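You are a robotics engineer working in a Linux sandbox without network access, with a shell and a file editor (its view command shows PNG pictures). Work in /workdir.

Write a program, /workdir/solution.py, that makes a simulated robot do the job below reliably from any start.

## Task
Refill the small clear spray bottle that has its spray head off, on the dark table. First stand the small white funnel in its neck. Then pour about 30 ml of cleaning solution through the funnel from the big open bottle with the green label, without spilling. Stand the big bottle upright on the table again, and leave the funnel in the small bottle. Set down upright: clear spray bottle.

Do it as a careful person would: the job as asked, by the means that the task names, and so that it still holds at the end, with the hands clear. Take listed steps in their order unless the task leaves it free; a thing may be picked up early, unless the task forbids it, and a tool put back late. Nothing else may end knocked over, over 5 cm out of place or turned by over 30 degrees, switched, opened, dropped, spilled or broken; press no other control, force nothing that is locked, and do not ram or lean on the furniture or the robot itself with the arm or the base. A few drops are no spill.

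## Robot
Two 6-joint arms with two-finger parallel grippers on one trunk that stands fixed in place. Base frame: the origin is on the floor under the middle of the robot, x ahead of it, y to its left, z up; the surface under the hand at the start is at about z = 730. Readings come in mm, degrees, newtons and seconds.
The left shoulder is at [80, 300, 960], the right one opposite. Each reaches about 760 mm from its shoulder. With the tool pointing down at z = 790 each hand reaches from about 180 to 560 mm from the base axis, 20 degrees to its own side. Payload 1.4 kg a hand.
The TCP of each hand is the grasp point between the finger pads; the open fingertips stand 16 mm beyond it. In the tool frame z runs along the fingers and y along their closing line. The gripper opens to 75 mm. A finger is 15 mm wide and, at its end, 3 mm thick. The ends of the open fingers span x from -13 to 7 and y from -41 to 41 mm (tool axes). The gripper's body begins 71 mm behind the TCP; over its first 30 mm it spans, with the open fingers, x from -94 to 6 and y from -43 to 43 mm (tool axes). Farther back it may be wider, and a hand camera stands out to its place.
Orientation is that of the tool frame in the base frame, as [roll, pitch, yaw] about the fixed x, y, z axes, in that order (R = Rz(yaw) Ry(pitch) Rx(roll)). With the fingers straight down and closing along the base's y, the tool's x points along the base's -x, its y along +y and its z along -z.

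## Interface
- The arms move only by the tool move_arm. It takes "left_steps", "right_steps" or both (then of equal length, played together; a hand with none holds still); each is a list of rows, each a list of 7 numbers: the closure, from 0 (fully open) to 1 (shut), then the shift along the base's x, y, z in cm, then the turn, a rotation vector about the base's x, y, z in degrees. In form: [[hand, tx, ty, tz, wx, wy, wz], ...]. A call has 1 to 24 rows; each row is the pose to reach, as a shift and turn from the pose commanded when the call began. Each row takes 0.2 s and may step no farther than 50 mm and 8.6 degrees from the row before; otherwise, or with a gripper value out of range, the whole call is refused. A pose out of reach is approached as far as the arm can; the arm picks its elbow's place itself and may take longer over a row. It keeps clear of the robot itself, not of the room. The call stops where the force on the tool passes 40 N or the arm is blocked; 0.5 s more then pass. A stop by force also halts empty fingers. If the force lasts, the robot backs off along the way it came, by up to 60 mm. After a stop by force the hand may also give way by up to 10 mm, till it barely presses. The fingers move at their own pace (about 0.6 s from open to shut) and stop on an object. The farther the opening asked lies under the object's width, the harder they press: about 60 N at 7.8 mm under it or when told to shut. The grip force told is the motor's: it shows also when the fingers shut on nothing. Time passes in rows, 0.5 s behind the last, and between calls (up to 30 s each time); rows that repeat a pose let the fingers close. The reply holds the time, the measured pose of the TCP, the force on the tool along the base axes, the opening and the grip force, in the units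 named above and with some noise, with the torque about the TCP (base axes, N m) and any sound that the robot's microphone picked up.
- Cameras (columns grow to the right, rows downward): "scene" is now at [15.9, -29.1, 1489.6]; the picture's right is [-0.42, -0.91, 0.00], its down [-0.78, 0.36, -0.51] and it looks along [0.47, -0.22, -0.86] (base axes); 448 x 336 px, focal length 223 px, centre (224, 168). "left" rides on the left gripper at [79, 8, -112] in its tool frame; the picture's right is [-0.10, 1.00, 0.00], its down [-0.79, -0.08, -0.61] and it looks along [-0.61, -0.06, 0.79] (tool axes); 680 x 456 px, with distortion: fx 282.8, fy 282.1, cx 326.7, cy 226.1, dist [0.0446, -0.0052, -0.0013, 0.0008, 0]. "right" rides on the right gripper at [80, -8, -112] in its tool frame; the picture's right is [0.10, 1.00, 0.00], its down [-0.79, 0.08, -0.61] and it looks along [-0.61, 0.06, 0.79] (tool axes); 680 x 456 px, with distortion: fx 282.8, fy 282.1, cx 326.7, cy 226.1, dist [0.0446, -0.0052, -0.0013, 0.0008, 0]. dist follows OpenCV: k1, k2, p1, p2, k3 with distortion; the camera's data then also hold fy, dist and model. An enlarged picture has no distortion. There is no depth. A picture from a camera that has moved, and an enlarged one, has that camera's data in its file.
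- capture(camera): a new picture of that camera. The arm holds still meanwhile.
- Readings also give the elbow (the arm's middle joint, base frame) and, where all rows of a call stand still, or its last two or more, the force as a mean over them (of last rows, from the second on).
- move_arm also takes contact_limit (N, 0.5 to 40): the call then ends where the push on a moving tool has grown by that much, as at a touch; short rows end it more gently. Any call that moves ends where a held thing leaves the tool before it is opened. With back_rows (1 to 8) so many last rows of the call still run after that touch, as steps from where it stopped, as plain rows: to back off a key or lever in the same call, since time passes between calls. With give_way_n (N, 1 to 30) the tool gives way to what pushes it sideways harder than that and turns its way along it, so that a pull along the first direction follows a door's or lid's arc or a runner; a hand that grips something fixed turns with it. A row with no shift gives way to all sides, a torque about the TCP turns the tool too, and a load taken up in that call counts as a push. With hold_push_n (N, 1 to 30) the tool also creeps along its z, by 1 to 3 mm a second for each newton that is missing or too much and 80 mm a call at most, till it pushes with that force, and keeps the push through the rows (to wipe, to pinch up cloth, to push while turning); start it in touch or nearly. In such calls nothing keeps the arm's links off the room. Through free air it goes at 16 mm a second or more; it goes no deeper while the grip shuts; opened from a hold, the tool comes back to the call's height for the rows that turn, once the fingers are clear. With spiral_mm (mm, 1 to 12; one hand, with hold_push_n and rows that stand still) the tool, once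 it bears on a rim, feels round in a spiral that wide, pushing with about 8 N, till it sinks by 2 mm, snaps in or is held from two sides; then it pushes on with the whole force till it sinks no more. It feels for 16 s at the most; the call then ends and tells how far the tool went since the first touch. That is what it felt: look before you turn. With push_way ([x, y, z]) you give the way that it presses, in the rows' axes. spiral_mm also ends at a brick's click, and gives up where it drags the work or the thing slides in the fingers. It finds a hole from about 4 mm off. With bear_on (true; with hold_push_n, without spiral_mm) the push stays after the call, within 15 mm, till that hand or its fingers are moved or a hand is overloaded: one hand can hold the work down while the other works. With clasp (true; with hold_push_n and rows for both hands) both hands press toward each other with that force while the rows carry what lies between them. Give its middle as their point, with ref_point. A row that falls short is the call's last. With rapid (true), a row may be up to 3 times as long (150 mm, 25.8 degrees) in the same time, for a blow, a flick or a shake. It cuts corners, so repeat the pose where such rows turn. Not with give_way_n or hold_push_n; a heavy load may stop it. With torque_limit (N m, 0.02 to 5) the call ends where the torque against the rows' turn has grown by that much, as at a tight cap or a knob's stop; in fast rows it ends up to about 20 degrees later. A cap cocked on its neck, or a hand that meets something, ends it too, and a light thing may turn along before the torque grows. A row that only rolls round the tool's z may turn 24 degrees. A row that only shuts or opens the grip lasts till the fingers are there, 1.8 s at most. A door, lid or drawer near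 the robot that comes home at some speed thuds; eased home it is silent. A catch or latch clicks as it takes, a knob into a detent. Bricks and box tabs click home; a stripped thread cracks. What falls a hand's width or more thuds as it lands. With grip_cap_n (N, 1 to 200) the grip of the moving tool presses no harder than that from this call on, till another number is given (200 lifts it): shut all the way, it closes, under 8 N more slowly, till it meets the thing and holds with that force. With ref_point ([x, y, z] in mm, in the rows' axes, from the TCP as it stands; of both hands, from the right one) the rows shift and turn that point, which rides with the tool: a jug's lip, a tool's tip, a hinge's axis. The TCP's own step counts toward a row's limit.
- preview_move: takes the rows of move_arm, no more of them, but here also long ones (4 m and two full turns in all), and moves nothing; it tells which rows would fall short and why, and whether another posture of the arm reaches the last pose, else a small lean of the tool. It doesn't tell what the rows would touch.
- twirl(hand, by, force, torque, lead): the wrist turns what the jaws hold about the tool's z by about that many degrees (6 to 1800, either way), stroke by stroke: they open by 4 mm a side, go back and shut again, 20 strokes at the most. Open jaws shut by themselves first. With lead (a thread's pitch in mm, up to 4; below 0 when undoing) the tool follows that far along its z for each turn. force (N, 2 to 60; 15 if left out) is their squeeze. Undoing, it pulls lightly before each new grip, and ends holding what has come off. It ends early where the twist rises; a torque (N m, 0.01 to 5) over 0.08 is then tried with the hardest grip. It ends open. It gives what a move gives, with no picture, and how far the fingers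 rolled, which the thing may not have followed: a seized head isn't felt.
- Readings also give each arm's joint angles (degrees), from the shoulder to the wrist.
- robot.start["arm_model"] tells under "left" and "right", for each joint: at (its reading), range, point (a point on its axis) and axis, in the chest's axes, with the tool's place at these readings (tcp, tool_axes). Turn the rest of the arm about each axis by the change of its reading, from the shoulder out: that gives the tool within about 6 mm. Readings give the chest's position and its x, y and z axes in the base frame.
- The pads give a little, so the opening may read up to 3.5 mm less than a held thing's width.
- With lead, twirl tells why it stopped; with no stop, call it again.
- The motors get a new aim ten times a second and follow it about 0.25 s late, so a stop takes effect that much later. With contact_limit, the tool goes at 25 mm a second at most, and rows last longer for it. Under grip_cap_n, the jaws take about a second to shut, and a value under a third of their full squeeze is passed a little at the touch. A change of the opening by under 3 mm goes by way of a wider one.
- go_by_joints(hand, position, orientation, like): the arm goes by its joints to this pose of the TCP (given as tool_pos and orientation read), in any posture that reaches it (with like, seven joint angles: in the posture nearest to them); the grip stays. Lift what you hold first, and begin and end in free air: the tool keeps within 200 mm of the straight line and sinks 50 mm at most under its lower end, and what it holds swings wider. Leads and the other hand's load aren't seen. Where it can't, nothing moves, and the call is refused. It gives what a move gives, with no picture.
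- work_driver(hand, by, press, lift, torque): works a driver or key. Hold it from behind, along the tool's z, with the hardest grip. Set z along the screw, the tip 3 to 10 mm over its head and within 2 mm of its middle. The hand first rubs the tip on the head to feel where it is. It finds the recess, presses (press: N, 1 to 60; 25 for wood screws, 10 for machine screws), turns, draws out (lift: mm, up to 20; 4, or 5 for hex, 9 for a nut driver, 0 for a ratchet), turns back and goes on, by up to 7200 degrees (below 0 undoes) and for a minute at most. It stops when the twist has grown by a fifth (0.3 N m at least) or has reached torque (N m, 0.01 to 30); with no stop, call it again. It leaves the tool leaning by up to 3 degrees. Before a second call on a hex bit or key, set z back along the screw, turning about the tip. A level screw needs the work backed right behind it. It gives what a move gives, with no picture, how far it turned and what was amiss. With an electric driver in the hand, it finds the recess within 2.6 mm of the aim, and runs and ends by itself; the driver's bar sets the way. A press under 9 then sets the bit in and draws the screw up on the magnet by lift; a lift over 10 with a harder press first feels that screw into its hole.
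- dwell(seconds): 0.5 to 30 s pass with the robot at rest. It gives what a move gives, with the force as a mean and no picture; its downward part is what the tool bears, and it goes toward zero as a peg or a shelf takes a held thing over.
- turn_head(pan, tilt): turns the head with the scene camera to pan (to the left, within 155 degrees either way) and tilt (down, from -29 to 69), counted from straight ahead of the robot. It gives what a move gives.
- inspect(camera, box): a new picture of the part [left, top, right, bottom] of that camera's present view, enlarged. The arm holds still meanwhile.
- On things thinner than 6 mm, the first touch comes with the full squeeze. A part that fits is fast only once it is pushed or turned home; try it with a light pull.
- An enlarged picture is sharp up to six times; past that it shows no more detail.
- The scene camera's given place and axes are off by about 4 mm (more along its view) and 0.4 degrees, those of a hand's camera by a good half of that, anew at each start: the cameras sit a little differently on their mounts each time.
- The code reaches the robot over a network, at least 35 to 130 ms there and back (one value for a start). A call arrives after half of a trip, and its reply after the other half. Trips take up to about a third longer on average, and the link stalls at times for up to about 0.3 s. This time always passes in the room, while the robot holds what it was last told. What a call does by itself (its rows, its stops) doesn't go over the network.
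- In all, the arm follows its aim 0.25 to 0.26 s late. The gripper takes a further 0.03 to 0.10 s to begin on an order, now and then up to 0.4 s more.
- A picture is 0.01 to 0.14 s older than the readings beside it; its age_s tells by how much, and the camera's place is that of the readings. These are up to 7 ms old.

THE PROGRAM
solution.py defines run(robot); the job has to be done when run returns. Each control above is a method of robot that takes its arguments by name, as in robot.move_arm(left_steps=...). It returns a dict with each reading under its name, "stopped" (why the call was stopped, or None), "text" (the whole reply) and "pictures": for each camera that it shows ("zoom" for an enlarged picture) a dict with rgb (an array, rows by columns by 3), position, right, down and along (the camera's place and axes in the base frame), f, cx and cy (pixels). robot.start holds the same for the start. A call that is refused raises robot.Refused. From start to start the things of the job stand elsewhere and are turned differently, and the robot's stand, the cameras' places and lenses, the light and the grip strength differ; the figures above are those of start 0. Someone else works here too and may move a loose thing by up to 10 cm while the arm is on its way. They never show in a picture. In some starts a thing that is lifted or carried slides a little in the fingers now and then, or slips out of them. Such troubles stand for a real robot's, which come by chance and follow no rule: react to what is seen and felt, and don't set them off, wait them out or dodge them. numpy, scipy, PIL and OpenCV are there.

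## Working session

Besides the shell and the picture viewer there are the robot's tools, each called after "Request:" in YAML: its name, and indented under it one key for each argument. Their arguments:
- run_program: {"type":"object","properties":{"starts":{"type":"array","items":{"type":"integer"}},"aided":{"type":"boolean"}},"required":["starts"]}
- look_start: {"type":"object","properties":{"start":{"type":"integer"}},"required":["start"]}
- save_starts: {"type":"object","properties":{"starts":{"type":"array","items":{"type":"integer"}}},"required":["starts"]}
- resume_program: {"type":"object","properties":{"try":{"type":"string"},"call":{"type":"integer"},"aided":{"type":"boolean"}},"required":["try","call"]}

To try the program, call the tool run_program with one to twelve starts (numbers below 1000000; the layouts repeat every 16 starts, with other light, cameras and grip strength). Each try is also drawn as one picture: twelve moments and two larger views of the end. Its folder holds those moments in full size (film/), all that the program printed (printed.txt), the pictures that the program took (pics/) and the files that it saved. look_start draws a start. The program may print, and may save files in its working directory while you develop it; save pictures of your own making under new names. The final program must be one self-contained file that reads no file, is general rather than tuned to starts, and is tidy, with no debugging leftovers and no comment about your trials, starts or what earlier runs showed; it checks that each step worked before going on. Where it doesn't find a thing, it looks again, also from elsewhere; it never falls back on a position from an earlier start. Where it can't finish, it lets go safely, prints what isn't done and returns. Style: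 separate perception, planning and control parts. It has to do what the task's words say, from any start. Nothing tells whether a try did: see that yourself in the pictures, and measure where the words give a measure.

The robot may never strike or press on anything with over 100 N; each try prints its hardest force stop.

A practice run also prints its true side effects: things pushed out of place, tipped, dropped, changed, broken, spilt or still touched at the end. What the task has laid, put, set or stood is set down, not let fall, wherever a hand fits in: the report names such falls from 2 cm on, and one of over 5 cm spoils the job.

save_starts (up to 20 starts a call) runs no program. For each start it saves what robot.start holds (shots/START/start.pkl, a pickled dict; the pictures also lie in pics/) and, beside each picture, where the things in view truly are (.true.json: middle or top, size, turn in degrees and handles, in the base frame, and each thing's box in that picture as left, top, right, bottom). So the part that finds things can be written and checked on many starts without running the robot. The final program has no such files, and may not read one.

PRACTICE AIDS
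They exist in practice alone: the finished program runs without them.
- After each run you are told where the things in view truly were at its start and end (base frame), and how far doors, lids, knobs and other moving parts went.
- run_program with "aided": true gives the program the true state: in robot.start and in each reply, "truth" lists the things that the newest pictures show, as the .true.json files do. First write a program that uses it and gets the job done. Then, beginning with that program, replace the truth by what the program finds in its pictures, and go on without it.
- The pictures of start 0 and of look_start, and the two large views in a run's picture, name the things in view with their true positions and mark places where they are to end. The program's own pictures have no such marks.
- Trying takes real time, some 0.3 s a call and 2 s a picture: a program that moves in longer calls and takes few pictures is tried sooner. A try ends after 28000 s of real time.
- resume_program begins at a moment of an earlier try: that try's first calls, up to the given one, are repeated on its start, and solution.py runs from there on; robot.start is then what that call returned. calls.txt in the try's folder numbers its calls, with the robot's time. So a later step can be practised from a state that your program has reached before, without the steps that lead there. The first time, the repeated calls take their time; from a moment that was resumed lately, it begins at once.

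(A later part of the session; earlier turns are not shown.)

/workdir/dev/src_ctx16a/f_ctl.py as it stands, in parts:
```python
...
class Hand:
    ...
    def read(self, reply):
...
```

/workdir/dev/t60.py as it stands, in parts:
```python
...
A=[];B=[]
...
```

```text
truly, parts that move: pink spray button slides from 0 (shut) to 5 (open) mm: -0 at the start, -0 to -0 on the way, -0 at the end; white spray button slides from 0 (shut) to 5 (open) mm: -0 at the start, -0 to -0 on the way, -0 at the end; purple spray button slides from 0 (shut) to 5 (open) mm: -0 at the start, -0 to -0 on the way, -0 at the end; dip tube of the white head turns from -32 (shut) to 32 (open) degrees: 0.1 at the start, 0.1 to 0.1 on the way, 0.1 at the end; dip tube of the pink head turns from -32 (shut) to 32 (open) degrees: -0.1 at the start, -0.1 to -0.1 on the way, -0.1 at the end; dip tube of the purple head turns from -32 (shut) to 32 (open) degrees: -0.1 at the start, -0.1 to -0.1 on the way, -0.1 at the end; blue spray button slides from 0 (shut) to 5 (open) mm: -0 at the start, -0 to -0 on the way, -0 at the end; flip lid of the solution bottle turns from 0 (shut) to 150 (open) degrees: -0 at the start, -0 to -0 on the way, -0 at the end
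Done: the funnel stands in the spray bottle, which holds about 30 ml.

start 230: the program ran to its end; ended at 184 s after 177 calls; force stops 0; side effects: none; picture: runs/055_start230/film.png
truly, at the start (base frame, mm): small white funnel middle [288.0, -67.0, 760.0], turned -94.0 degrees; white-topped spray bottle middle [242.0, -213.0, 777.0], turned -39.0 degrees; solution bottle middle [680.0, -210.0, 808.0], turned -148.0 degrees; dark table top [600.0, 292.0, 730.0], turned -180.0 degrees; pink spray button middle [423.0, -181.0, 837.0], slid to -0.0 (shut 0.0, open 5.0); pink spray head middle [423.0, -181.0, 805.0], turned -140.0 degrees; purple spray button middle [480.0, -173.0, 837.0], slid to -0.0 (shut 0.0, open 5.0); purple spray head middle [480.0, -173.0, 805.0], turned -30.0 degrees; pink-topped spray bottle middle [423.0, -181.0, 776.0], turned -140.0 degrees; dip tube of the pink head middle [426.0, -179.0, 756.0], turned to -0.1 degrees (shut -32.0, open 32.0); purple-topped spray bottle middle [480.0, -173.0, 776.0], turned -30.0 degrees; dip tube of the purple head middle [476.0, -174.0, 756.0], turned to -0.1 degrees (shut -32.0, open 32.0); blue spray button middle [470.0, 650.0, 837.0], slid to -0.0 (shut 0.0, open 5.0); blue spray head middle [470.0, 650.0, 805.0], turned 0.0 degrees
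truly, at the end (base frame, mm): small white funnel middle [242.0, -213.0, 828.0], turned -169.0 degrees; white-topped spray bottle middle [242.0, -213.0, 777.0], turned -39.0 degrees; solution bottle middle [680.0, -209.0, 808.0], turned -149.0 degrees; dark table top [600.0, 292.0, 730.0], turned -180.0 degrees; pink spray button middle [423.0, -181.0, 837.0], slid to -0.0 (shut 0.0, open 5.0); pink spray head middle [423.0, -181.0, 805.0], turned -140.0 degrees; purple spray button middle [480.0, -173.0, 837.0], slid to -0.0 (shut 0.0, open 5.0); purple spray head middle [480.0, -173.0, 805.0], turned -30.0 degrees; pink-topped spray bottle middle [423.0, -181.0, 776.0], turned -140.0 degrees; dip tube of the pink head middle [426.0, -179.0, 756.0], turned to -0.1 degrees (shut -32.0, open 32.0); purple-topped spray bottle middle [480.0, -173.0, 776.0], turned -30.0 degrees; dip tube of the purple head middle [476.0, -174.0, 756.0], turned to -0.1 degrees (shut -32.0, open 32.0)
truly, parts that move: pink spray button slides from 0 (shut) to 5 (open) mm: -0 at the start, -0 to -0 on the way, -0 at the end; purple spray button slides from 0 (shut) to 5 (open) mm: -0 at the start, -0 to -0 on the way, -0 at the end; dip tube of the pink head turns from -32 (shut) to 32 (open) degrees: -0.1 at the start, -0.1 to -0.1 on the way, -0.1 at the end; dip tube of the purple head turns from -32 (shut) to 32 (open) degrees: -0.1 at the start, -0.1 to -0.1 on the way, -0.1 at the end; blue spray button slides from 0 (shut) to 5 (open) mm: -0 at the start, -0 to -0 on the way, -0 at the end; white spray button slides from 0 (shut) to 5 (open) mm: -0 at the start, -0 to -0 on the way, -0 at the end; flip lid of the solution bottle turns from 0 (shut) to 150 (open) degrees: -0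 at the start, -0 to -0 on the way, -0 at the end
Done: the funnel stands in the spray bottle, which holds about 30 ml.

start 231: the program ran to its end; ended at 279 s after 242 calls; force stops 0; side effects: none; picture: runs/055_start231/film.png
truly, at the start (base frame, mm): small white funnel middle [263.0, 68.0, 760.0], turned 57.0 degrees; white-topped spray bottle middle [399.0, -62.0, 777.0], turned 127.0 degrees; solution bottle middle [675.0, -236.0, 808.0], turned -28.0 degrees; dark table top [650.0, 242.0, 730.0], turned 180.0 degrees; pink spray button middle [464.0, -231.0, 837.0], slid to -0.0 (shut 0.0, open 5.0); pink spray head middle [464.0, -231.0, 805.0], turned -140.0 degrees; purple spray button middle [521.0, -223.0, 837.0], slid to -0.0 (shut 0.0, open 5.0); pink-topped spray bottle middle [464.0, -231.0, 776.0], turned -140.0 degrees; white spray button middle [365.0, -319.0, 740.0], slid to -0.0 (shut 0.0, open 5.0); purple spray head middle [521.0, -223.0, 805.0], turned -30.0 degrees; white spray head middle [396.0, -312.0, 740.0], turned -77.0 degrees; dip tube of the pink head middle [467.0, -229.0, 756.0], turned to -0.1 degrees (shut -32.0, open 32.0); purple-topped spray bottle middle [521.0, -223.0, 776.0], turned -30.0 degrees; dip tube of the purple head middle [517.0, -225.0, 756.0], turned to -0.1 degrees (shut -32.0, open 32.0); blue spray button middle [520.0, 600.0, 837.0], slid to -0.0 (shut 0.0, open 5.0); blue spray head middle [520.0, 600.0, 805.0], turned 0.0 degrees
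truly, at the end (base frame, mm): small white funnel middle [399.0, -62.0, 828.0], turned -15.0 degrees; white-topped spray bottle middle [399.0, -62.0, 777.0], turned 127.0 degrees; solution bottle middle [666.0, -232.0, 808.0], turned -20.0 degrees; dark table top [650.0, 242.0, 730.0], turned 180.0 degrees; pink spray button middle [464.0, -231.0, 837.0], slid to -0.0 (shut 0.0, open 5.0); pink spray head middle [464.0, -231.0, 805.0], turned -140.0 degrees; white spray button middle [365.0, -319.0, 740.0], slid to -0.0 (shut 0.0, open 5.0); white spray head middle [396.0, -312.0, 740.0], turned -77.0 degrees; purple spray button middle [521.0, -223.0, 837.0], slid to -0.0 (shut 0.0, open 5.0); pink-topped spray bottle middle [464.0, -231.0, 776.0], turned -140.0 degrees; purple spray head middle [521.0, -223.0, 805.0], turned -30.0 degrees; dip tube of the white head middle [445.0, -300.0, 744.0], turned to -0.3 degrees (shut -32.0, open 32.0); dip tube of the pink head middle [467.0, -229.0, 756.0], turned to -0.1 degrees (shut -32.0, open 32.0); purple-topped spray bottle middle [521.0, -223.0, 776.0], turned -30.0 degrees
truly, parts that move: pink spray button slides from 0 (shut) to 5 (open) mm: -0 at the start, -0 to -0 on the way, -0 at the end; purple spray button slides from 0 (shut) to 5 (open) mm: -0 at the start, -0 to -0 on the way, -0 at the end; white spray button slides from 0 (shut) to 5 (open) mm: -0 at the start, -0 to -0 on the way, -0 at the end; dip tube of the pink head turns from -32 (shut) to 32 (open) degrees: -0.1 at the start, -0.1 to -0.1 on the way, -0.1 at the end; dip tube of the purple head turns from -32 (shut) to 32 (open) degrees: -0.1 at the start, -0.1 to -0.1 on the way, -0.1 at the end; blue spray button slides from 0 (shut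) to 5 (open) mm: -0 at the start, -0 to -0 on the way, -0 at the end; dip tube of the white head turns from -32 (shut) to 32 (open) degrees: -0.3 at the start, -0.3 to -0.3 on the way, -0.3 at the end; flip lid of the solution bottle turns from 0 (shut) to 150 (open) degrees: -0 at the start, -0 to -0 on the way, -0 at the end
Trouble: the funnel isn't where it was.
Trouble: stopped in row 6 (right hand): the held thing left the tool; the commanded pose is now the measured one.
The solution bottle has slipped out of the fingers.
Done: the funnel stands in the spray bottle, which holds about 29 ml.
```

```bash
cd /workdir; cp solution.py dev/final_ctx16a.py; cat dev/t60.py; echo ----; cat dev/t61.py; ls runs/055_start227 runs/055_start227/film; ls runs/055_start227/pics | wc -l
```

```text
import glob,json,cv2,numpy as np,sys
S={172:(483,66),173:(496,-96),174:(515,-209),175:(409,-364),176:(318,-72),177:(403,-244),178:(422,-76),179:(451,3),180:(494,-319),181:(468,-337),182:(242,-213),183:(399,-62)}
def proj(j,p):
    d=np.array(p)-j['position']; z=d@j['along']; return np.array([j['cx']+j['f']*(d@j['right'])/z,j['cy']+j['f']*(d@j['down'])/z]),j['f']/z
A=[];B=[]
for s,xy in S.items():
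    fs=sorted(glob.glob(f'runs/042_start{s}/pics/*.json')); J=[json.load(open(f)) for f in fs]
    k=[i for i,j in enumerate(J) if j['position'][2]<1300 and j['f']>450][-1]
    im=cv2.imread(fs[k][:-4]+'png'); j=J[k]
    up=proj(j,[*xy,820])[0]-proj(j,[*xy,740])[0]; ang=np.degrees(np.arctan2(up[0],-up[1]))
    M=cv2.getRotationMatrix2D((340,228),ang,1.0); M[:,2]+=(170-340,240-228)
    im=cv2.warpAffine(im,M,(340,480)); im=np.clip(im*1.35,0,255).astype('u1')
    cv2.putText(im,f"{s} {open(f'runs/042_start{s}/printed.txt').read().split()[-2]} ml",(3,20),0,0.7,(0,255,255),2); A.append(im)
    # head: stitch the last tiles
    T=[(f,j) for f,j in zip(fs,J) if j['position'][2]>1300 and j['f']>500][-9:]
    big=np.zeros((1700,2100,3),'u1'); j0=dict(T[0][1],cx=1050,cy=850)
    for f,j in T:
        t=cv2.imread(f[:-4]+'png'); x,y=int(1050-j['cx']),int(850-j['cy']); big[y:y+336,x:x+448]=t
    u,sc=proj(j0,[*xy,755]); u=u.astype(int); r=int(110*sc)
    im=cv2.resize(big[u[1]-r:u[1]+r,u[0]-r:u[0]+r],(360,360),interpolation=cv2.INTER_CUBIC); im=np.clip(im*1.4,0,255).astype('u1')
    cv2.putText(im,str(s),(3,20),0,0.7,(0,255,255),2); B.append(im)
cv2.imwrite('/tmp/a.png',np.vstack([np.hstack(A[i:i+4]) for i in (0,4,8)]))
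cv2.imwrite('/tmp/b.png',np.vstack([np.hstack(B[i:i+4]) for i in (0,4,8)]))
----
import glob,json,cv2,numpy as np,sys
# watcher's zooms of a final-build run: t61.py run_dir x y first count [cols]
d=sys.argv[1]; xy=[float(sys.argv[2]),float(sys.argv[3])]; a,n=int(sys.argv[4]),int(sys.argv[5])
def proj(j,p):
    d=np.array(p)-j['position']; z=d@j['along']; return np.array([j['cx']+j['f']*(d@j['right'])/z,j['cy']+j['f']*(d@j['down'])/z]),j['f']/z
fs=sorted(glob.glob(f'runs/{d}/pics/*.json')); J=[json.load(open(f)) for f in fs]
K=[i for i,j in enumerate(J) if j['position'][2]<1300 and j['f']>450]; last=np.array(J[K[-1]]['position'])
K=[k for k in K if np.linalg.norm(J[k]['position']-last)<3]; print(len(K))
A=[]
for k in K[a:][:n]:
    im=cv2.imread(fs[k][:-4]+'png'); j=J[k]
    up=proj(j,[*xy,820])[0]-proj(j,[*xy,740])[0]; ang=np.degrees(np.arctan2(up[0],-up[1]))
    M=cv2.getRotationMatrix2D((340,228),ang,0.72); M[:,2]+=(150-340,165-228)
    im=cv2.warpAffine(im,M,(300,330),flags=cv2.INTER_AREA); im=np.clip(im*1.35,0,255).astype('u1')
    cv2.putText(im,fs[k][-13:-10],(3,20),0,0.6,(0,255,255),2); A.append(im)
while len(A)%5: A.append(A[0]*0)
cv2.imwrite('/tmp/a.png',np.vstack([np.hstack(A[i:i+5]) for i in range(0,len(A),5)]))
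runs/055_start227:
calls.txt
film
film.png
pics
printed.txt
solution.py

runs/055_start227/film:
00_0s.png
01_29s.png
02_62s.png
03_88s.png
04_113s.png
05_141s.png
06_170s.png
07_217s.png
08_272s.png
09_337s.png
10_418s.png
11_497s.png
504
```

```bash
cd /workdir; python3 - <<'E'
s=open('dev/t60.py').read()
s=s.replace("S={172:(483,66),173:(496,-96),174:(515,-209),175:(409,-364),176:(318,-72),177:(403,-244),178:(422,-76),179:(451,3),180:(494,-319),181:(468,-337),182:(242,-213),183:(399,-62)}",
"LAY={12:(483,66),13:(496,-96),14:(515,-209),15:(409,-364),0:(318,-72),1:(403,-244),2:(422,-76),3:(451,3),4:(494,-319),5:(468,-337),6:(242,-213),7:(399,-62)}\nLAY.update(eval(sys.argv[2]) if sys.argv[2:] else {})\nR='%03d'%int(sys.argv[1]); S={int(d.split('start')[1]):LAY[int(d.split('start')[1])%16] for d in sorted(glob.glob('runs/'+R+'_*'))}")
s=s.replace("runs/042_","runs/{R}_")
s=s.replace("cv2.imwrite('/tmp/a.png'","while len(A)<12: A.append(A[0]*0); B.append(B[0]*0)\ncv2.imwrite('/tmp/a.png'")
open('dev/t60.py','w').write(s)
E
python3 dev/t60.py 55
```

```text
(no output)
```

View /tmp/a.png

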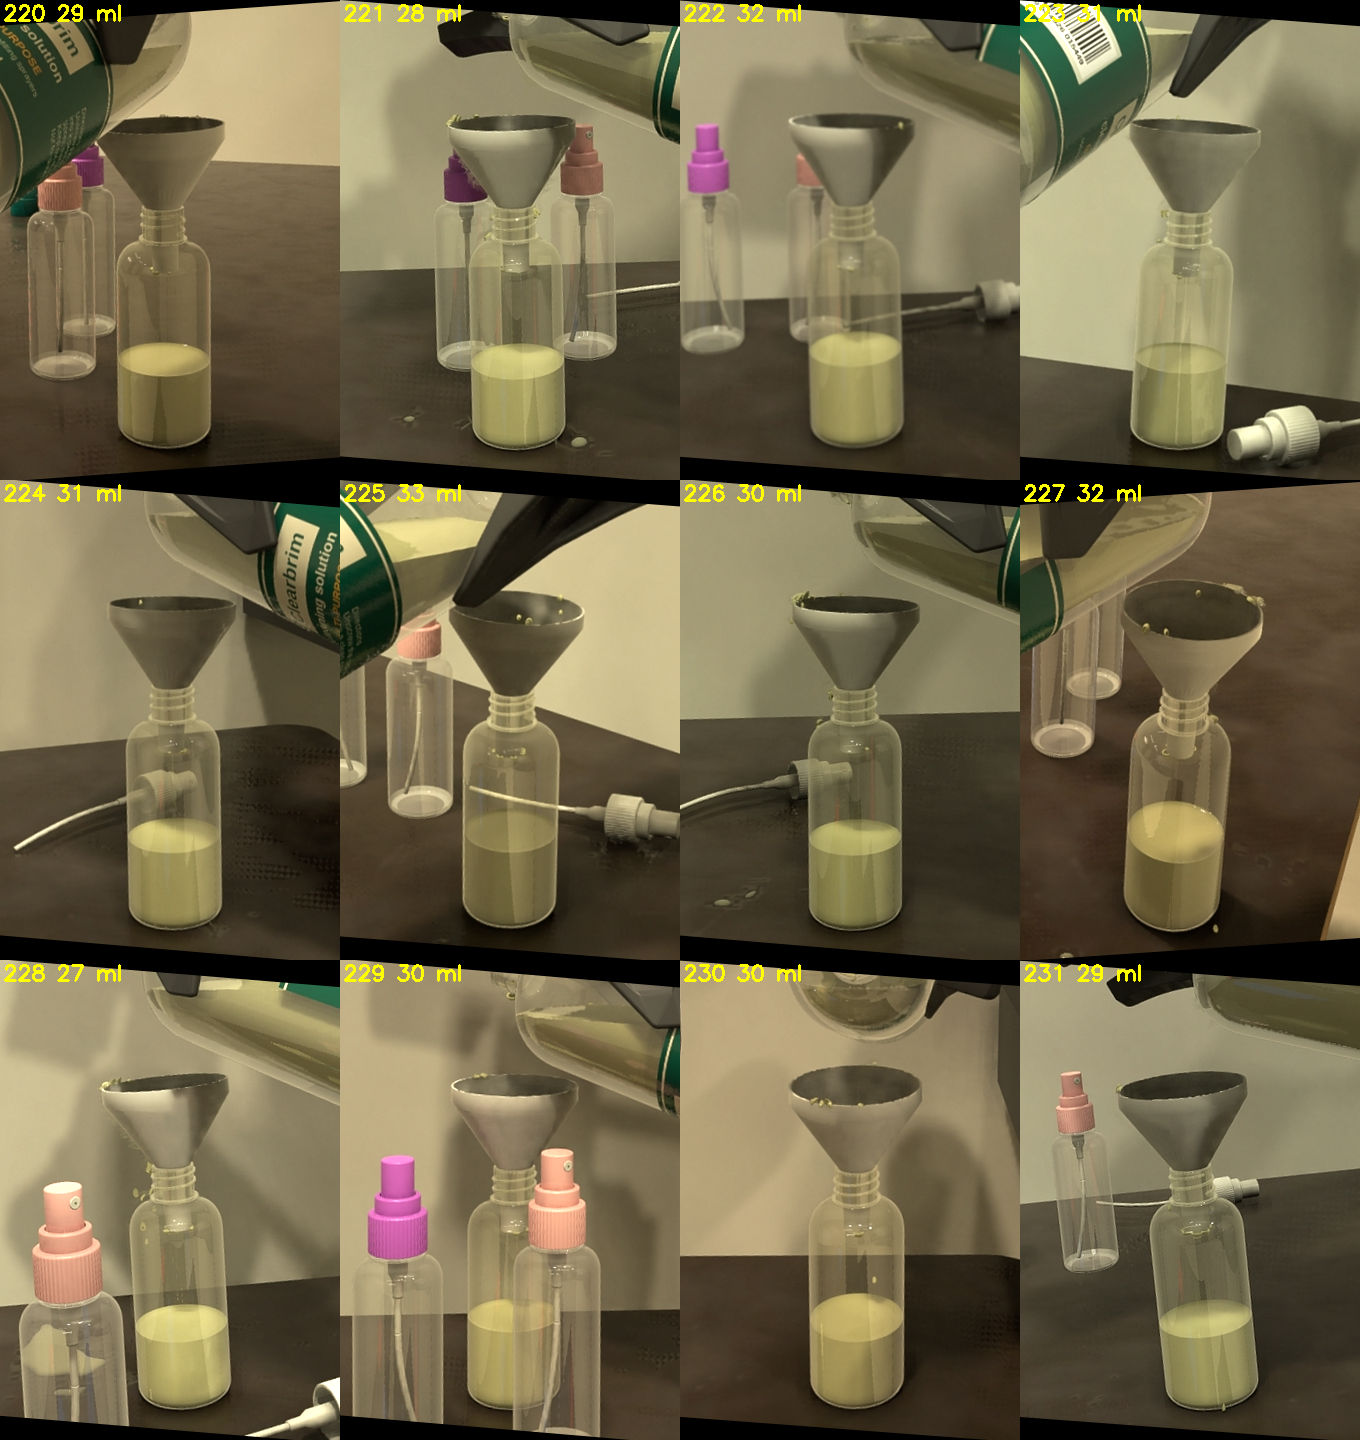

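View /tmp/b.png

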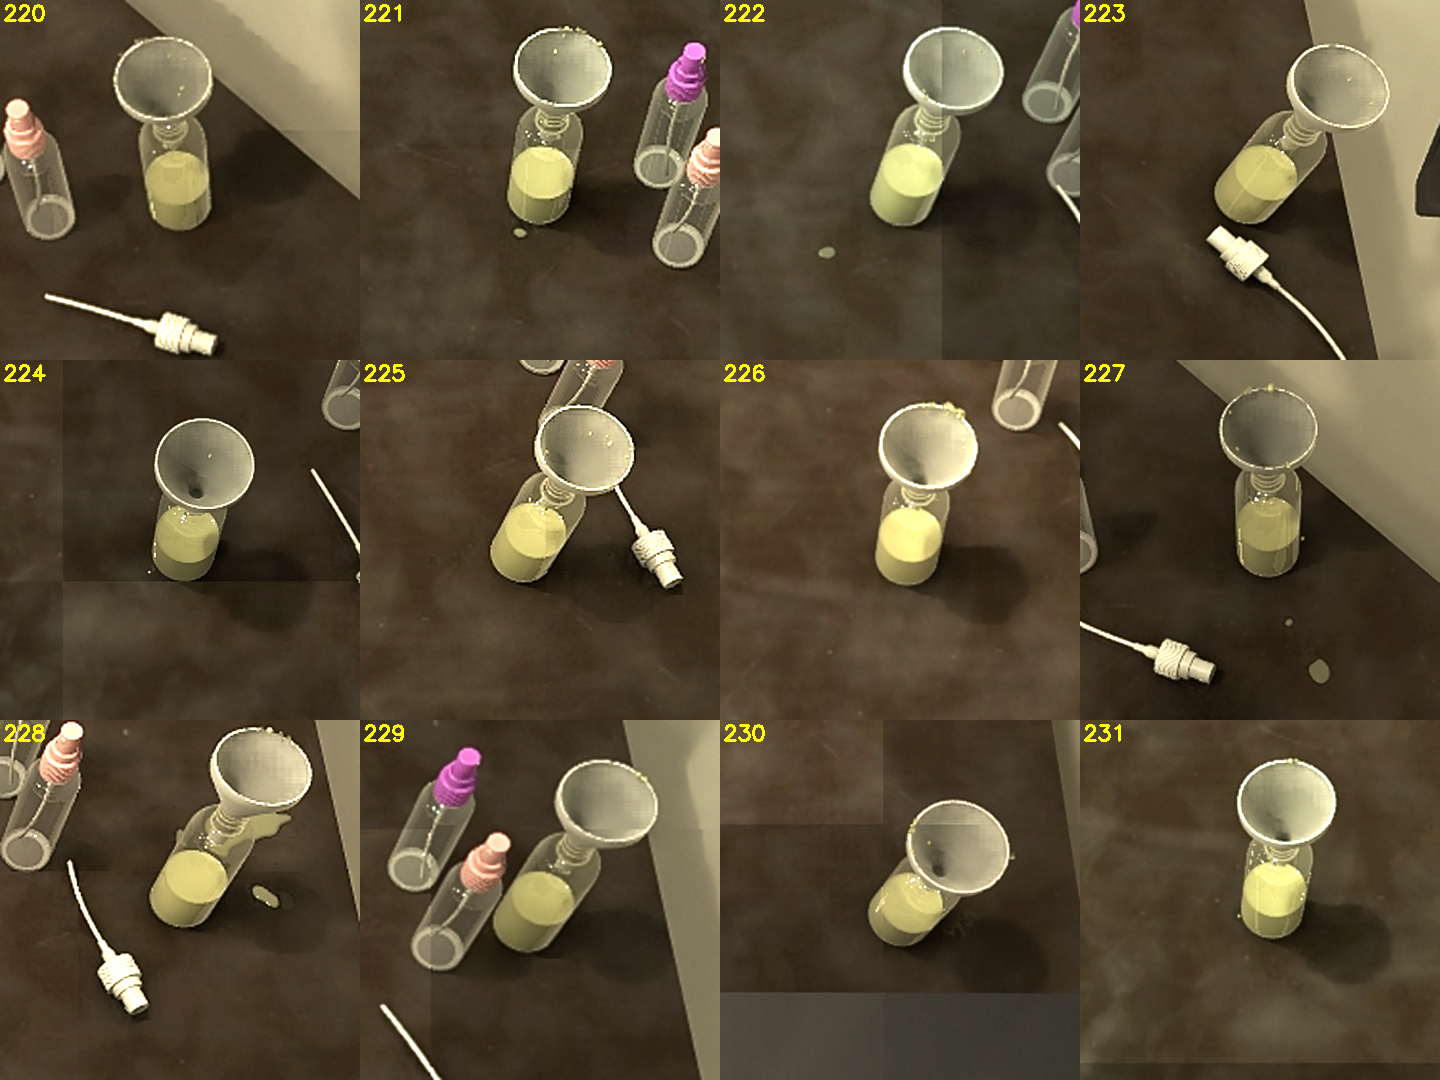

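```bash
cd /workdir; python3 dev/t61.py 055_start228 494 -319 4 20; cat dev/t78.py; echo ----; cat dev/t79.py; echo ---; cat dev/t77.py; echo ---; cat dev/t64.py
```

```text
21
# decomposition of the lip error (aided dev logs)
exec(open('/workdir/dev/vis.py').read())
import re
rows=[]
for d in [d for a in sys.argv[1:] for d in sorted(glob.glob('/workdir/runs/'+a))]:
    if not os.path.exists(d+'/log.pkl'): continue
    L=pickle.load(open(d+'/log.pkl','rb')); T=open(d+'/log.txt').read().split('\n')
    lv=[i for i,l in enumerate(T) if ' level ' in l]
    if not lv: continue
    k=next((i for i in lv if float(T[i].split()[5])>3),None)
    if k is None: continue
    plan=[l for l in T[:k] if ' plan ' in l and 'Pour' in l][-1]; yaw,skew=map(float,re.search(r'Pour\(yaw=\(?(-?\d+)\)?, skew=(-?\d+)',plan).groups())
    side=re.search(r"\['(\w+)'",plan).group(1)
    ri=[i for i in range(k) if ' rim [' in T[i]][-1]; nums=lambda s:np.array(s.split(),float)
    rim,lean=[nums(x) for x in re.findall(r'\[([-\d. ]+)\]',T[ri])[:2]]
    way=heading(yaw); left=np.cross(UP,way); W=np.c_[way,left,UP]
    sv=[l for l in T[:k] if ' survey ' in l][-1]; head=np.array(eval(sv.split('survey')[1].replace("'spray bottle with the funnel'","'R'"))and dict(eval(sv.split('survey')[1]))['spray bottle with the funnel']+[858.])
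    wl=[l for l in T[:k] if ' sight ' in l and 'with the funnel' in l and side not in l][-1]; wf=nums(re.findall(r'\[([-\d. ]+)\]',wl)[0])+128*UP
    fi=int(T[ri].split()[2][1:])
    j=max(i for i in range(fi) if L['fits'][i]['shape']=="spray bottle's body" or "body" in L['fits'][i]['shape'])
    cone=L['fits'][j-1]; Fb=cone['foot']+128*cone['axis']; tr=cone['truth']
    hl=[l for l in T[:ri] if ' held [' in l and int(l.split()[2][1:])<=j][-1]
    Ft=np.array(tr['small white funnel']['centre'])+30*UP; Bt=np.array(tr['solution bottle']['centre']); Bb=nums(re.search(r'at \[([-\d. ]+)\]',hl).group(1))
    cam=L['views'][cone['view']]['p']
    vb,vt=(Fb-Bb)@W,(Ft-Bt)@W
    psi=np.degrees(np.arctan2(vb[1],vb[0])-np.arctan2(vt[1],vt[0]))
    i=lv[max(lv.index(k)-1,0)]
    f=L['fits'][int(T[i].split()[2][1:])-1]; tr=f['truth']; B=tr['solution bottle']; F=tr['small white funnel']
    c=np.array(B['centre'])-np.array(F['centre'])-30*UP; cb=f['foot']+78*f['axis']-rim
    e=(c-cb)@W
    perr=(f['foot']+78*f['axis']-np.array(B['centre']))@W
    0 and print('%s %5s sk%4d err %s | peek v %s verr %s psi %5.1f | hand-true %s hand-head %s hand-watch %s| pos err peek %s pour %s drift %s'%(d[-12:],side,skew,e,vb,vb-vt,psi,(Fb-Ft)@W,((rim-head)@W)[:2],((rim-wf)@W)[:2],(Bb-Bt)@W,perr,(rim-Fb)@W))
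    hs=[re.search(r'\] t([\d.]+) B.* t(\d+)',l) for l in T[ri-1:k] if ' held [' in l]; dt=np.mean([float(m.group(1))-float(m.group(2)) for m in hs])
    m=re.search(r'\] t([\d.]+) B.* t(\d+)',hl); dtp=float(m.group(1))-float(m.group(2))
    ax=f['axis']; w=unit(ax*[1,1,0]); t=np.radians(B['tilt']); lip=c+78*(np.sin(t)*w+np.cos(t)*UP)+10.4*(np.cos(t)*w-np.sin(t)*UP)
    rows.append(dict(lip=lip@W,dt=dt,dtp=dtp,cam=(cam-Fb)@W,cone=np.degrees(cone['axis'])@W,ftilt=F['tilt'],n=d[-12:],e=e,skew=skew,vb=vb,vt=vt,psi=psi,hh=(rim-head)@W,hw=(rim-wf)@W,ht=(rim-Ft)@W,pp=(Bb-Bt)@W,pq=perr,drift=(rim-Fb)@W,lean=np.r_[lean,0]@W))
pickle.dump(rows,open('/workdir/dev/dec.pkl','wb'))
----
import pickle,numpy as np
np.set_printoptions(suppress=True,precision=2,linewidth=200)
R=[r for r in pickle.load(open('/workdir/dev/dec.pkl','rb')) if abs(r['e'][0])<14]
e=np.array([r['e'] for r in R]); print(len(R),'mean',e.mean(0),'sd',e.std(0))
def reg(name,X,y):
    X=np.c_[np.ones(len(y)),X]; c=np.linalg.lstsq(X,y,rcond=None)[0]; res=y-X@c
    H=np.einsum('ij,ji->i',X,np.linalg.pinv(X)); print(name,c,'sd %.2f loo %.2f'%(res.std(),np.sqrt(np.mean((res/(1-H))**2))),'range',res.min().round(1),res.max().round(1))
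g=lambda k,i:np.array([r[k][i] for r in R])
ve=np.array([r['vb']-r['vt'] for r in R]); sg=np.sign([r['skew'] for r in R])
reg('hand-head',g('hh',0),e[:,0]); reg('hand-watch',g('hw',0),e[:,0]); reg('both',np.c_[g('hh',0),g('hw',0)],e[:,0]); reg('hand-true',g('ht',0),e[:,0])
reg('verr',ve[:,0],e[:,0]); reg('lean',np.c_[g('lean',0),g('lean',1)*sg],e[:,0]); reg('lean ahead',g('lean',0),e[:,0])
reg('lean ahead+hh',np.c_[g('lean',0),g('hh',0)],e[:,0]); reg('lean ahead+hh+hw',np.c_[g('lean',0),g('hh',0),g('hw',0)],e[:,0])
reg('poserr change',g('pq',0)-g('pp',0),e[:,0])
print('verr',ve.mean(0),ve.std(0)); d=np.array([r['pq']-r['pp'] for r in R]); print('pos change',d.mean(0),d.std(0)); print('drift',np.array([r['drift'] for r in R]).std(0))
reg('chg~lean',g('lean',0),d[:,0]); reg('verr~lean',g('lean',0),ve[:,0]);reg('verr~hh',g('hh',0),ve[:,0]); reg('chg~hh',g('hh',0),d[:,0])
print(np.corrcoef(ve[:,0],d[:,0])[0,1])
reg('left hand-head',g('hh',1),e[:,1])
import sys
if len(sys.argv)>1:
  for r,v,dd in zip(R,ve,d): print(r['n'],int(r['n'].split('t')[-1])%16,r['skew'],'err',r['e'][0].round(1),'verr',v[0].round(1),'chg',dd[0].round(1),'lean',r['lean'][:2],'hh',r['hh'][0].round(1))
print()
dt=np.array([r['dt'] for r in R]); dtp=np.array([r['dtp'] for r in R]); la=g('lean',0)
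reg('dt~lean',la,dt); reg('dtp~lean',la,dtp); reg('lean~dt',dt,la)
nom=np.array([-7 if r['n'].strip('/')[:3]<'038' else 0 if r['n'][:3]<'040' else 8 for r in R]); y=g('lip',0)-nom
print('lip-nominal mean %.1f sd %.1f'%(y.mean(),y.std()))
for nm,X in (('lean',la),('dt',dt),('hh',g('hh',0)),('lean,hh',np.c_[la,g('hh',0)]),('lean,hh,hw',np.c_[la,g('hh',0),g('hw',0)]),('lean,leanL*sg,hh',np.c_[la,g('lean',1)*sg,g('hh',0)])): reg('lip~'+nm,X,y)
reg('verr~dt',dt,ve[:,0]); reg('verr up~lean',np.c_[la,g('lean',1)*g('vt',1)/57.3],ve[:,2])
print('cam',np.array([r['cam'] for r in R])[::6])
u=g('lip',2); print('up',u[nom==8].mean(),u[nom==8].std())
---
# watcher's pictures through one pour, larger
exec(open('/workdir/dev/vis.py').read())
ims=[]
for run in sys.argv[2:]:
    L=loadlog(run); d=glob.glob('/workdir/runs/%03d_start%s'%(int(run.split(':')[0]),run.split(':')[1]))[0]
    ls=[l.split() for l in open(d+'/log.txt') if ' level ' in l]
    k=next(i for i,l in enumerate(ls) if float(l[5])>3)
    for l in (ls[k-2:]+[ls[-1]]*9)[:int(sys.argv[1])]:
        v=getview(L,int(l[3][1:])-1); v.hidden[:]=0; im=draw(v,[],1.5)[::-1,::-1]; w=im.shape[1]
        im=np.ascontiguousarray(im[:,w//6:-w//6]); cv2.putText(im,'%s L%s %s'%(run,l[5],l[-1]),(3,20),0,0.7,(0,255,255),2); ims.append(im)
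mont(ims,4,420)
---
# true lip against the funnel's rim, and what the program believed, at the look before the flow begins
exec(open('/workdir/dev/vis.py').read())
import re
for d in [d for a in sys.argv[1:] for d in sorted(glob.glob('/workdir/runs/'+a))]:
    if not os.path.exists(d+'/log.pkl'): continue
    L=pickle.load(open(d+'/log.pkl','rb')); T=open(d+'/log.txt').read().split('\n')
    lv=[i for i,l in enumerate(T) if ' level ' in l]
    if not lv: continue
    k=next((i for i in lv if float(T[i].split()[5])>3),None)
    if k is None: continue
    out=[]
    plan=[l for l in T[:k] if ' plan ' in l and 'Pour' in l][-1]; yaw,skew=map(float,re.search(r'Pour\(yaw=\(?(-?\d+)\)?, skew=(-?\d+)',plan).groups())
    side=re.search(r"\['(\w+)'",plan).group(1); grip=re.search(r'pitch=(\d+), height=(\d+)',plan).groups()
    rl=[l for l in T[:k] if ' rim [' in l][-1]; nums=lambda s:np.array(s.split(),float)
    rim,lean=[nums(x) for x in re.findall(r'\[([-\d. ]+)\]',rl)[:2]]
    way=heading(yaw); left=np.cross(UP,way)
    for i in (lv[max(lv.index(k)-1,0)],):
        f=L['fits'][int(T[i].split()[2][1:])-1]; tr=f['truth']; B=tr['solution bottle']; F=tr['small white funnel']
        ax=f['axis']; w=unit(ax*[1,1,0]); t=np.radians(B['tilt']); c=np.array(B['centre'])-np.array(F['centre'])-30*UP
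        lip=c+78*(np.sin(t)*w+np.cos(t)*UP)+10.4*(np.cos(t)*w-np.sin(t)*UP)
        down=unit(np.cross(ax,np.cross(ax,UP))); bel=f['foot']+156*ax+10.4*down-rim
        cb=f['foot']+78*ax-rim
        print('%s %5s yaw%4d skew%4d p%s h%3s tilt %d | true ahead %5.1f up %5.1f | believed ahead %5.1f up %5.1f | centre err ahead %5.1f left %5.1f up %5.1f | lean %s'%(d[-12:],side,yaw,skew,*grip,B['tilt'],lip@way,lip[2],bel@way,bel[2],(c-cb)@way,(c-cb)@left,(c-cb)[2],lean))
```

View /tmp/a.png

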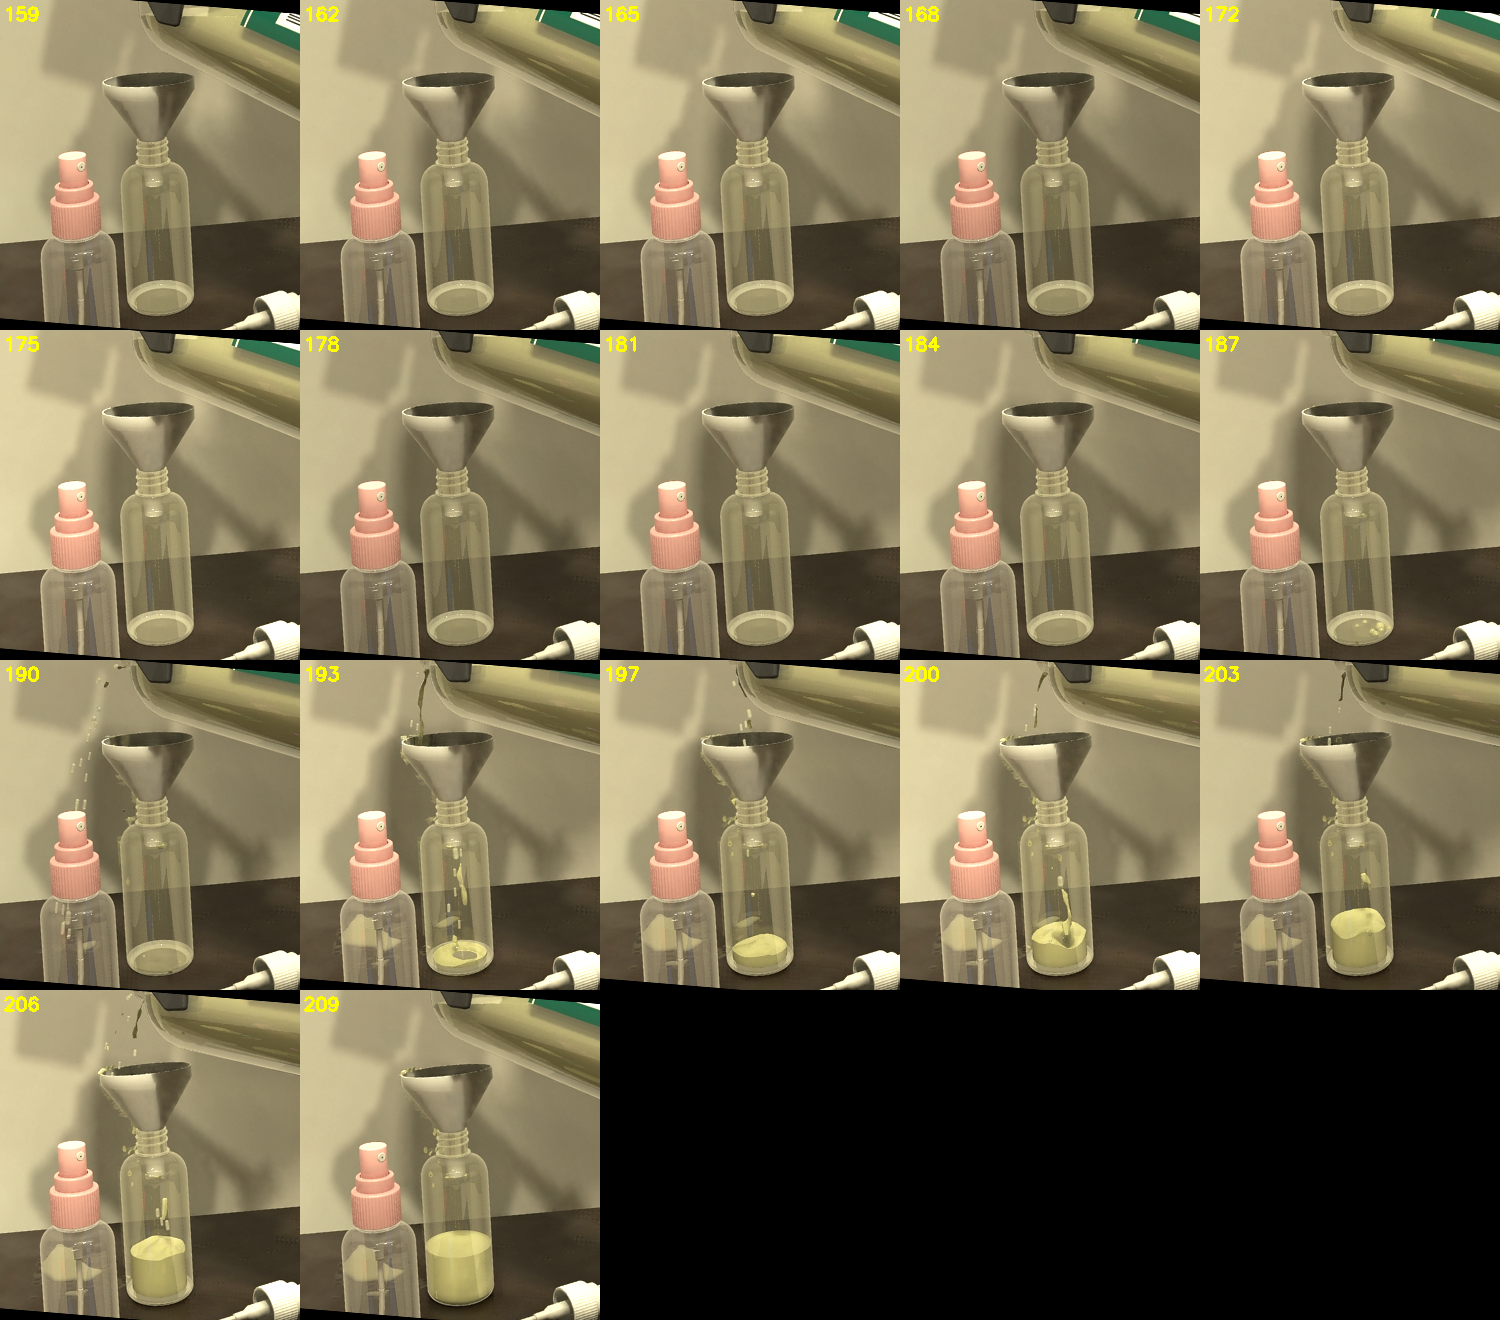

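```bash
cd /workdir; cat dev/x61.py; echo ----; cat dev/t62.py; echo ----; cat dev/t63.py; echo ---; cat dev/x60.py; for r in 043 044 049 050; do ls -d runs/${r}_* | tr '\n' ' '; echo; ls runs/${r}_*/log.pkl | wc -l; done; python3 dev/t64.py '044_*' '049_*'
```

```text
# ---- data: wide pictures by the watcher before the flow ----
_gauge=Job.gauge; _btf=Job.bring_to_funnel; _S={}
def _b(self,hand,pour):
    _S['rim']=_btf(self,hand,pour); _S['pour']=pour.how; return _S['rim']
Job.bring_to_funnel=_b
def _g(self,watcher,watched):
    content=_gauge(self,watcher,watched)
    ready=watcher.camera.sight(READY,watched,10); count=[0]
    def wide():
        h=self.holder(); big=h.load_place(); shift=ready.at(READY.height)-_S['rim'].p
        pts=np.vstack([READY.surface(ready),BIG.surface(Place(big.foot+shift,big.axis))])
        near=np.vstack([FUNNEL.surface(Place(ready.at(70),ready.axis)),circle(big.at(100)+shift,big.axis,32,8),circle(big.at(156)+shift,big.axis,12,8)])
        ids=[watcher.camera.zoom(p,10)._id for p in (pts,near)]
        _EXTRA.append(dict(views=ids,big=(big.foot,big.axis),ready=(ready.foot,ready.axis),rim=(_S['rim'].p,_S['rim'].R),pose=(h.pose.p,h.pose.R),opening=h.opening,joints=h.joints,side=h.side,
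                           wpose=(watcher.pose.p,watcher.pose.R),wopening=watcher.opening,yaw=_S['pour'].yaw,skew=_S['pour'].skew,truth=dict(_TRUTH)))
    wide()
    def c():
        count[0]+=1
        if count[0] in (3,6) and self.poured==0: wide()
        return content()
    return c
Job.gauge=_g
----
# motion of the holder during the pour: joints and the bottle's middle, step by step
exec(open('/workdir/dev/vis.py').read())
for run in sys.argv[1:]:
    L=loadlog(run); d=glob.glob('/workdir/runs/%03d_start%s'%(int(run.split(':')[0]),run.split(':')[1]))[0]
    T=open(d+'/log.txt').read().split('\n')
    ls=[l.split() for l in T if ' level ' in l]
    c0=int(ls[0][1][1:]); mv=[c for c in L['calls'][:c0] if c[0]=='move_arm'][-1]; side=[k for k in mv[1] if k.endswith('_steps')][0][:-6]
    arm=Arm(L['start'],side); print(run,side,[l for l in T if ' plan ' in l][-1][20:260])
    prev=None
    for l in ls:
        r=[c for c in L['calls'][:int(l[1][1:])] if side+'_tool_pos' in c[2]][-1][2]
        P=Pose(np.array(r[side+'_tool_pos']),Rotation.from_euler('xyz',r[side+'_orientation'],degrees=True).as_matrix())
        q=arm.solve([P],np.array(r[side+'_joint angles'])[JOINTS])[0][0]
        mv=[c for c in L['calls'][:int(l[1][1:])] if c[0]=='move_arm'][-1]
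        if prev: print(l[0],'L%5s'%l[5],l[-1],'rows',len(mv[1][side+'_steps']),'dq',q-prev[1],'dp',P.p-prev[0].p,'dR',turn_vector(P.R@prev[0].R.T))
        prev=(P,q)
----
# bursts of the watcher's pictures: t63.py run:start first_burst n_bursts
exec(open('/workdir/dev/vis.py').read())
run=sys.argv[1]; L=loadlog(run); d=glob.glob('/workdir/runs/%03d_start%s'%(int(run.split(':')[0]),run.split(':')[1]))[0]
T=[l.split() for l in open(d+'/log.txt')]
B=[];cur=[]
for l in T:
    if l[4:5]==['burst']: cur.append(l)
    elif l[4:5]==['level'] and cur: B.append((cur,l)); cur=[]
print([(i,b[1][5],b[1][-1]) for i,b in enumerate(B)])
ims=[]
for cur,lv in B[int(sys.argv[2]):][:int(sys.argv[3])]:
    for l in cur:
        v=getview(L,int(l[3][1:])-1); v.hidden[:]=0; im=draw(v,[],1.5)[::-1,::-1]; w=im.shape[1]; h=im.shape[0]
        im=np.ascontiguousarray(im[h//12:-h//4,w//4:-w//4]); cv2.putText(im,'%s L%s %s'%(l[5],lv[5],l[-1]),(3,24),0,0.8,(0,255,255),2); ims.append(im)
mont(ims,7,230)
---


# ---- diagnostic: bursts of watcher pictures in the pour ----
_gauge=Job.gauge
def _g(self,watcher,watched):
    content=_gauge(self,watcher,watched)
    ready=watched
    pts=np.vstack([FUNNEL.surface(Place(ready.at(70),ready.axis)),ready.at(175)])
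    def c():
        h=self.holder()
        if angle_between(h.load_place().axis,UP)>77:
            for _ in range(7):
                watcher.camera.zoom(pts,10); dbg('burst',self.rig.time,_tr('B'))
        return content()
    return c
Job.gauge=_g
runs/043_start178 runs/043_start183 
2
runs/044_start173 runs/044_start178 runs/044_start179 runs/044_start180 runs/044_start183 runs/044_start184 runs/044_start185 runs/044_start186 runs/044_start187 runs/044_start188 runs/044_start190 runs/044_start191 
12
runs/049_start194 runs/049_start195 runs/049_start197 runs/049_start198 runs/049_start200 runs/049_start201 runs/049_start202 runs/049_start203 runs/049_start204 runs/049_start205 runs/049_start206 runs/049_start207 
12
runs/050_start124 runs/050_start129 runs/050_start132 runs/050_start143 runs/050_start144 runs/050_start146 runs/050_start173 runs/050_start183 runs/050_start190 runs/050_start81 runs/050_start85 runs/050_start95 
12
044_start173 right yaw -30 skew -28 p25 h 78 tilt 79 | true ahead  12.1 up  37.7 | believed ahead   5.6 up  40.7 | centre err ahead   5.9 left   3.2 up   2.3 | lean [-2.2  0.5]
044_start178 right yaw -30 skew -15 p17 h108 tilt 79 | true ahead  15.3 up  36.7 | believed ahead   7.9 up  36.2 | centre err ahead   7.5 left   0.6 up  -3.4 | lean [2.2 1.3]
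044_start179  left yaw  15 skew  28 p25 h 78 tilt 79 | true ahead   3.8 up  39.7 | believed ahead   9.4 up  39.8 | centre err ahead  -5.5 left  -2.8 up  -0.8 | lean [1.  4.2]
044_start180 right yaw -45 skew -28 p18 h 88 tilt 79 | true ahead   5.7 up  37.7 | believed ahead   6.7 up  38.0 | centre err ahead  -1.0 left  -0.1 up  -1.1 | lean [ 0.5 -0.1]
044_start183 right yaw -15 skew -15 p33 h 74 tilt 79 | true ahead   5.4 up  41.7 | believed ahead   6.0 up  37.7 | centre err ahead  -0.7 left   7.4 up   5.7 | lean [-1.8 -1.8]
044_start184 right yaw -30 skew -15 p33 h 74 tilt 80 | true ahead   6.7 up  33.3 | believed ahead   9.7 up  36.9 | centre err ahead  -2.9 left  -4.1 up  -6.4 | lean [2.9 0.7]
044_start187 right yaw -60 skew -45 p25 h110 tilt 80 | true ahead   4.8 up  37.3 | believed ahead   6.4 up  36.5 | centre err ahead  -1.6 left   4.2 up   1.1 | lean [-1.6 -0.8]
044_start190 right yaw -45 skew -28 p25 h 78 tilt 80 | true ahead   0.1 up  35.3 | believed ahead   9.6 up  38.9 | centre err ahead  -9.4 left  -3.6 up  -6.4 | lean [ 1.6 -2.1]
044_start191 right yaw-105 skew -15 p25 h100 tilt 80 | true ahead  -2.1 up  38.3 | believed ahead   9.6 up  40.6 | centre err ahead -11.7 left  -2.4 up  -2.0 | lean [-2.9 -1.4]
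049_start194 right yaw  60 skew  15 p17 h108 tilt 80 | true ahead   2.1 up  29.3 | believed ahead   8.0 up  34.8 | centre err ahead  -5.9 left   7.3 up -11.2 | lean [2.5 3.3]
049_start195  left yaw  15 skew  28 p25 h 78 tilt 80 | true ahead   8.5 up  40.3 | believed ahead   8.9 up  32.0 | centre err ahead  -0.4 left  -0.4 up   2.0 | lean [1.1 4.4]
049_start197 right yaw -30 skew -28 p25 h 78 tilt 79 | true ahead   8.1 up  32.7 | believed ahead   7.8 up  38.1 | centre err ahead   0.4 left   1.6 up  -5.8 | lean [ 0.6 -0.8]
049_start198 right yaw  90 skew  15 p33 h100 tilt 80 | true ahead   2.9 up  34.3 | believed ahead  -2.1 up  14.8 | centre err ahead  -6.1 left  -2.5 up -25.0 | lean [1.7 1.6]
049_start200 right yaw -30 skew -15 p33 h 74 tilt 80 | true ahead   5.9 up  32.3 | believed ahead   8.5 up  35.9 | centre err ahead  -2.5 left  -0.1 up  -6.9 | lean [3.2 1. ]
049_start201 right yaw -30 skew -28 p25 h 78 tilt 79 | true ahead   2.5 up  42.7 | believed ahead   4.2 up  35.7 | centre err ahead  -2.0 left   6.7 up  10.5 | lean [-4.9 -1.9]
049_start202 right yaw -45 skew -28 p25 h 78 tilt 80 | true ahead   7.2 up  37.3 | believed ahead   7.1 up  34.0 | centre err ahead   0.1 left  -0.7 up   0.6 | lean [1.6 2.5]
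049_start203 right yaw -60 skew -45 p25 h110 tilt 79 | true ahead   2.0 up  37.7 | believed ahead   3.8 up  37.2 | centre err ahead  -1.8 left   3.9 up   1.0 | lean [-1.4 -0.7]
049_start204  left yaw  30 skew  28 p25 h 78 tilt 79 | true ahead   4.1 up  38.7 | believed ahead   6.3 up  39.1 | centre err ahead  -2.2 left   1.1 up  -0.9 | lean [ 1.3 -1.9]
049_start205 right yaw -30 skew -28 p25 h 78 tilt 79 | true ahead   3.1 up  37.7 | believed ahead   2.0 up  49.0 | centre err ahead  -1.0 left   3.1 up   2.5 | lean [-2.3  0.5]
049_start206 right yaw -45 skew -28 p25 h 78 tilt 79 | true ahead   2.2 up  35.7 | believed ahead   8.1 up  39.4 | centre err ahead  -5.8 left  -2.6 up  -7.0 | lean [ 1.9 -2.1]
049_start207 right yaw-105 skew -15 p25 h100 tilt 80 | true ahead  -3.6 up  36.3 | believed ahead   5.4 up  39.9 | centre err ahead  -9.0 left  -1.8 up  -3.3 | lean [-3.  -1.4]
```

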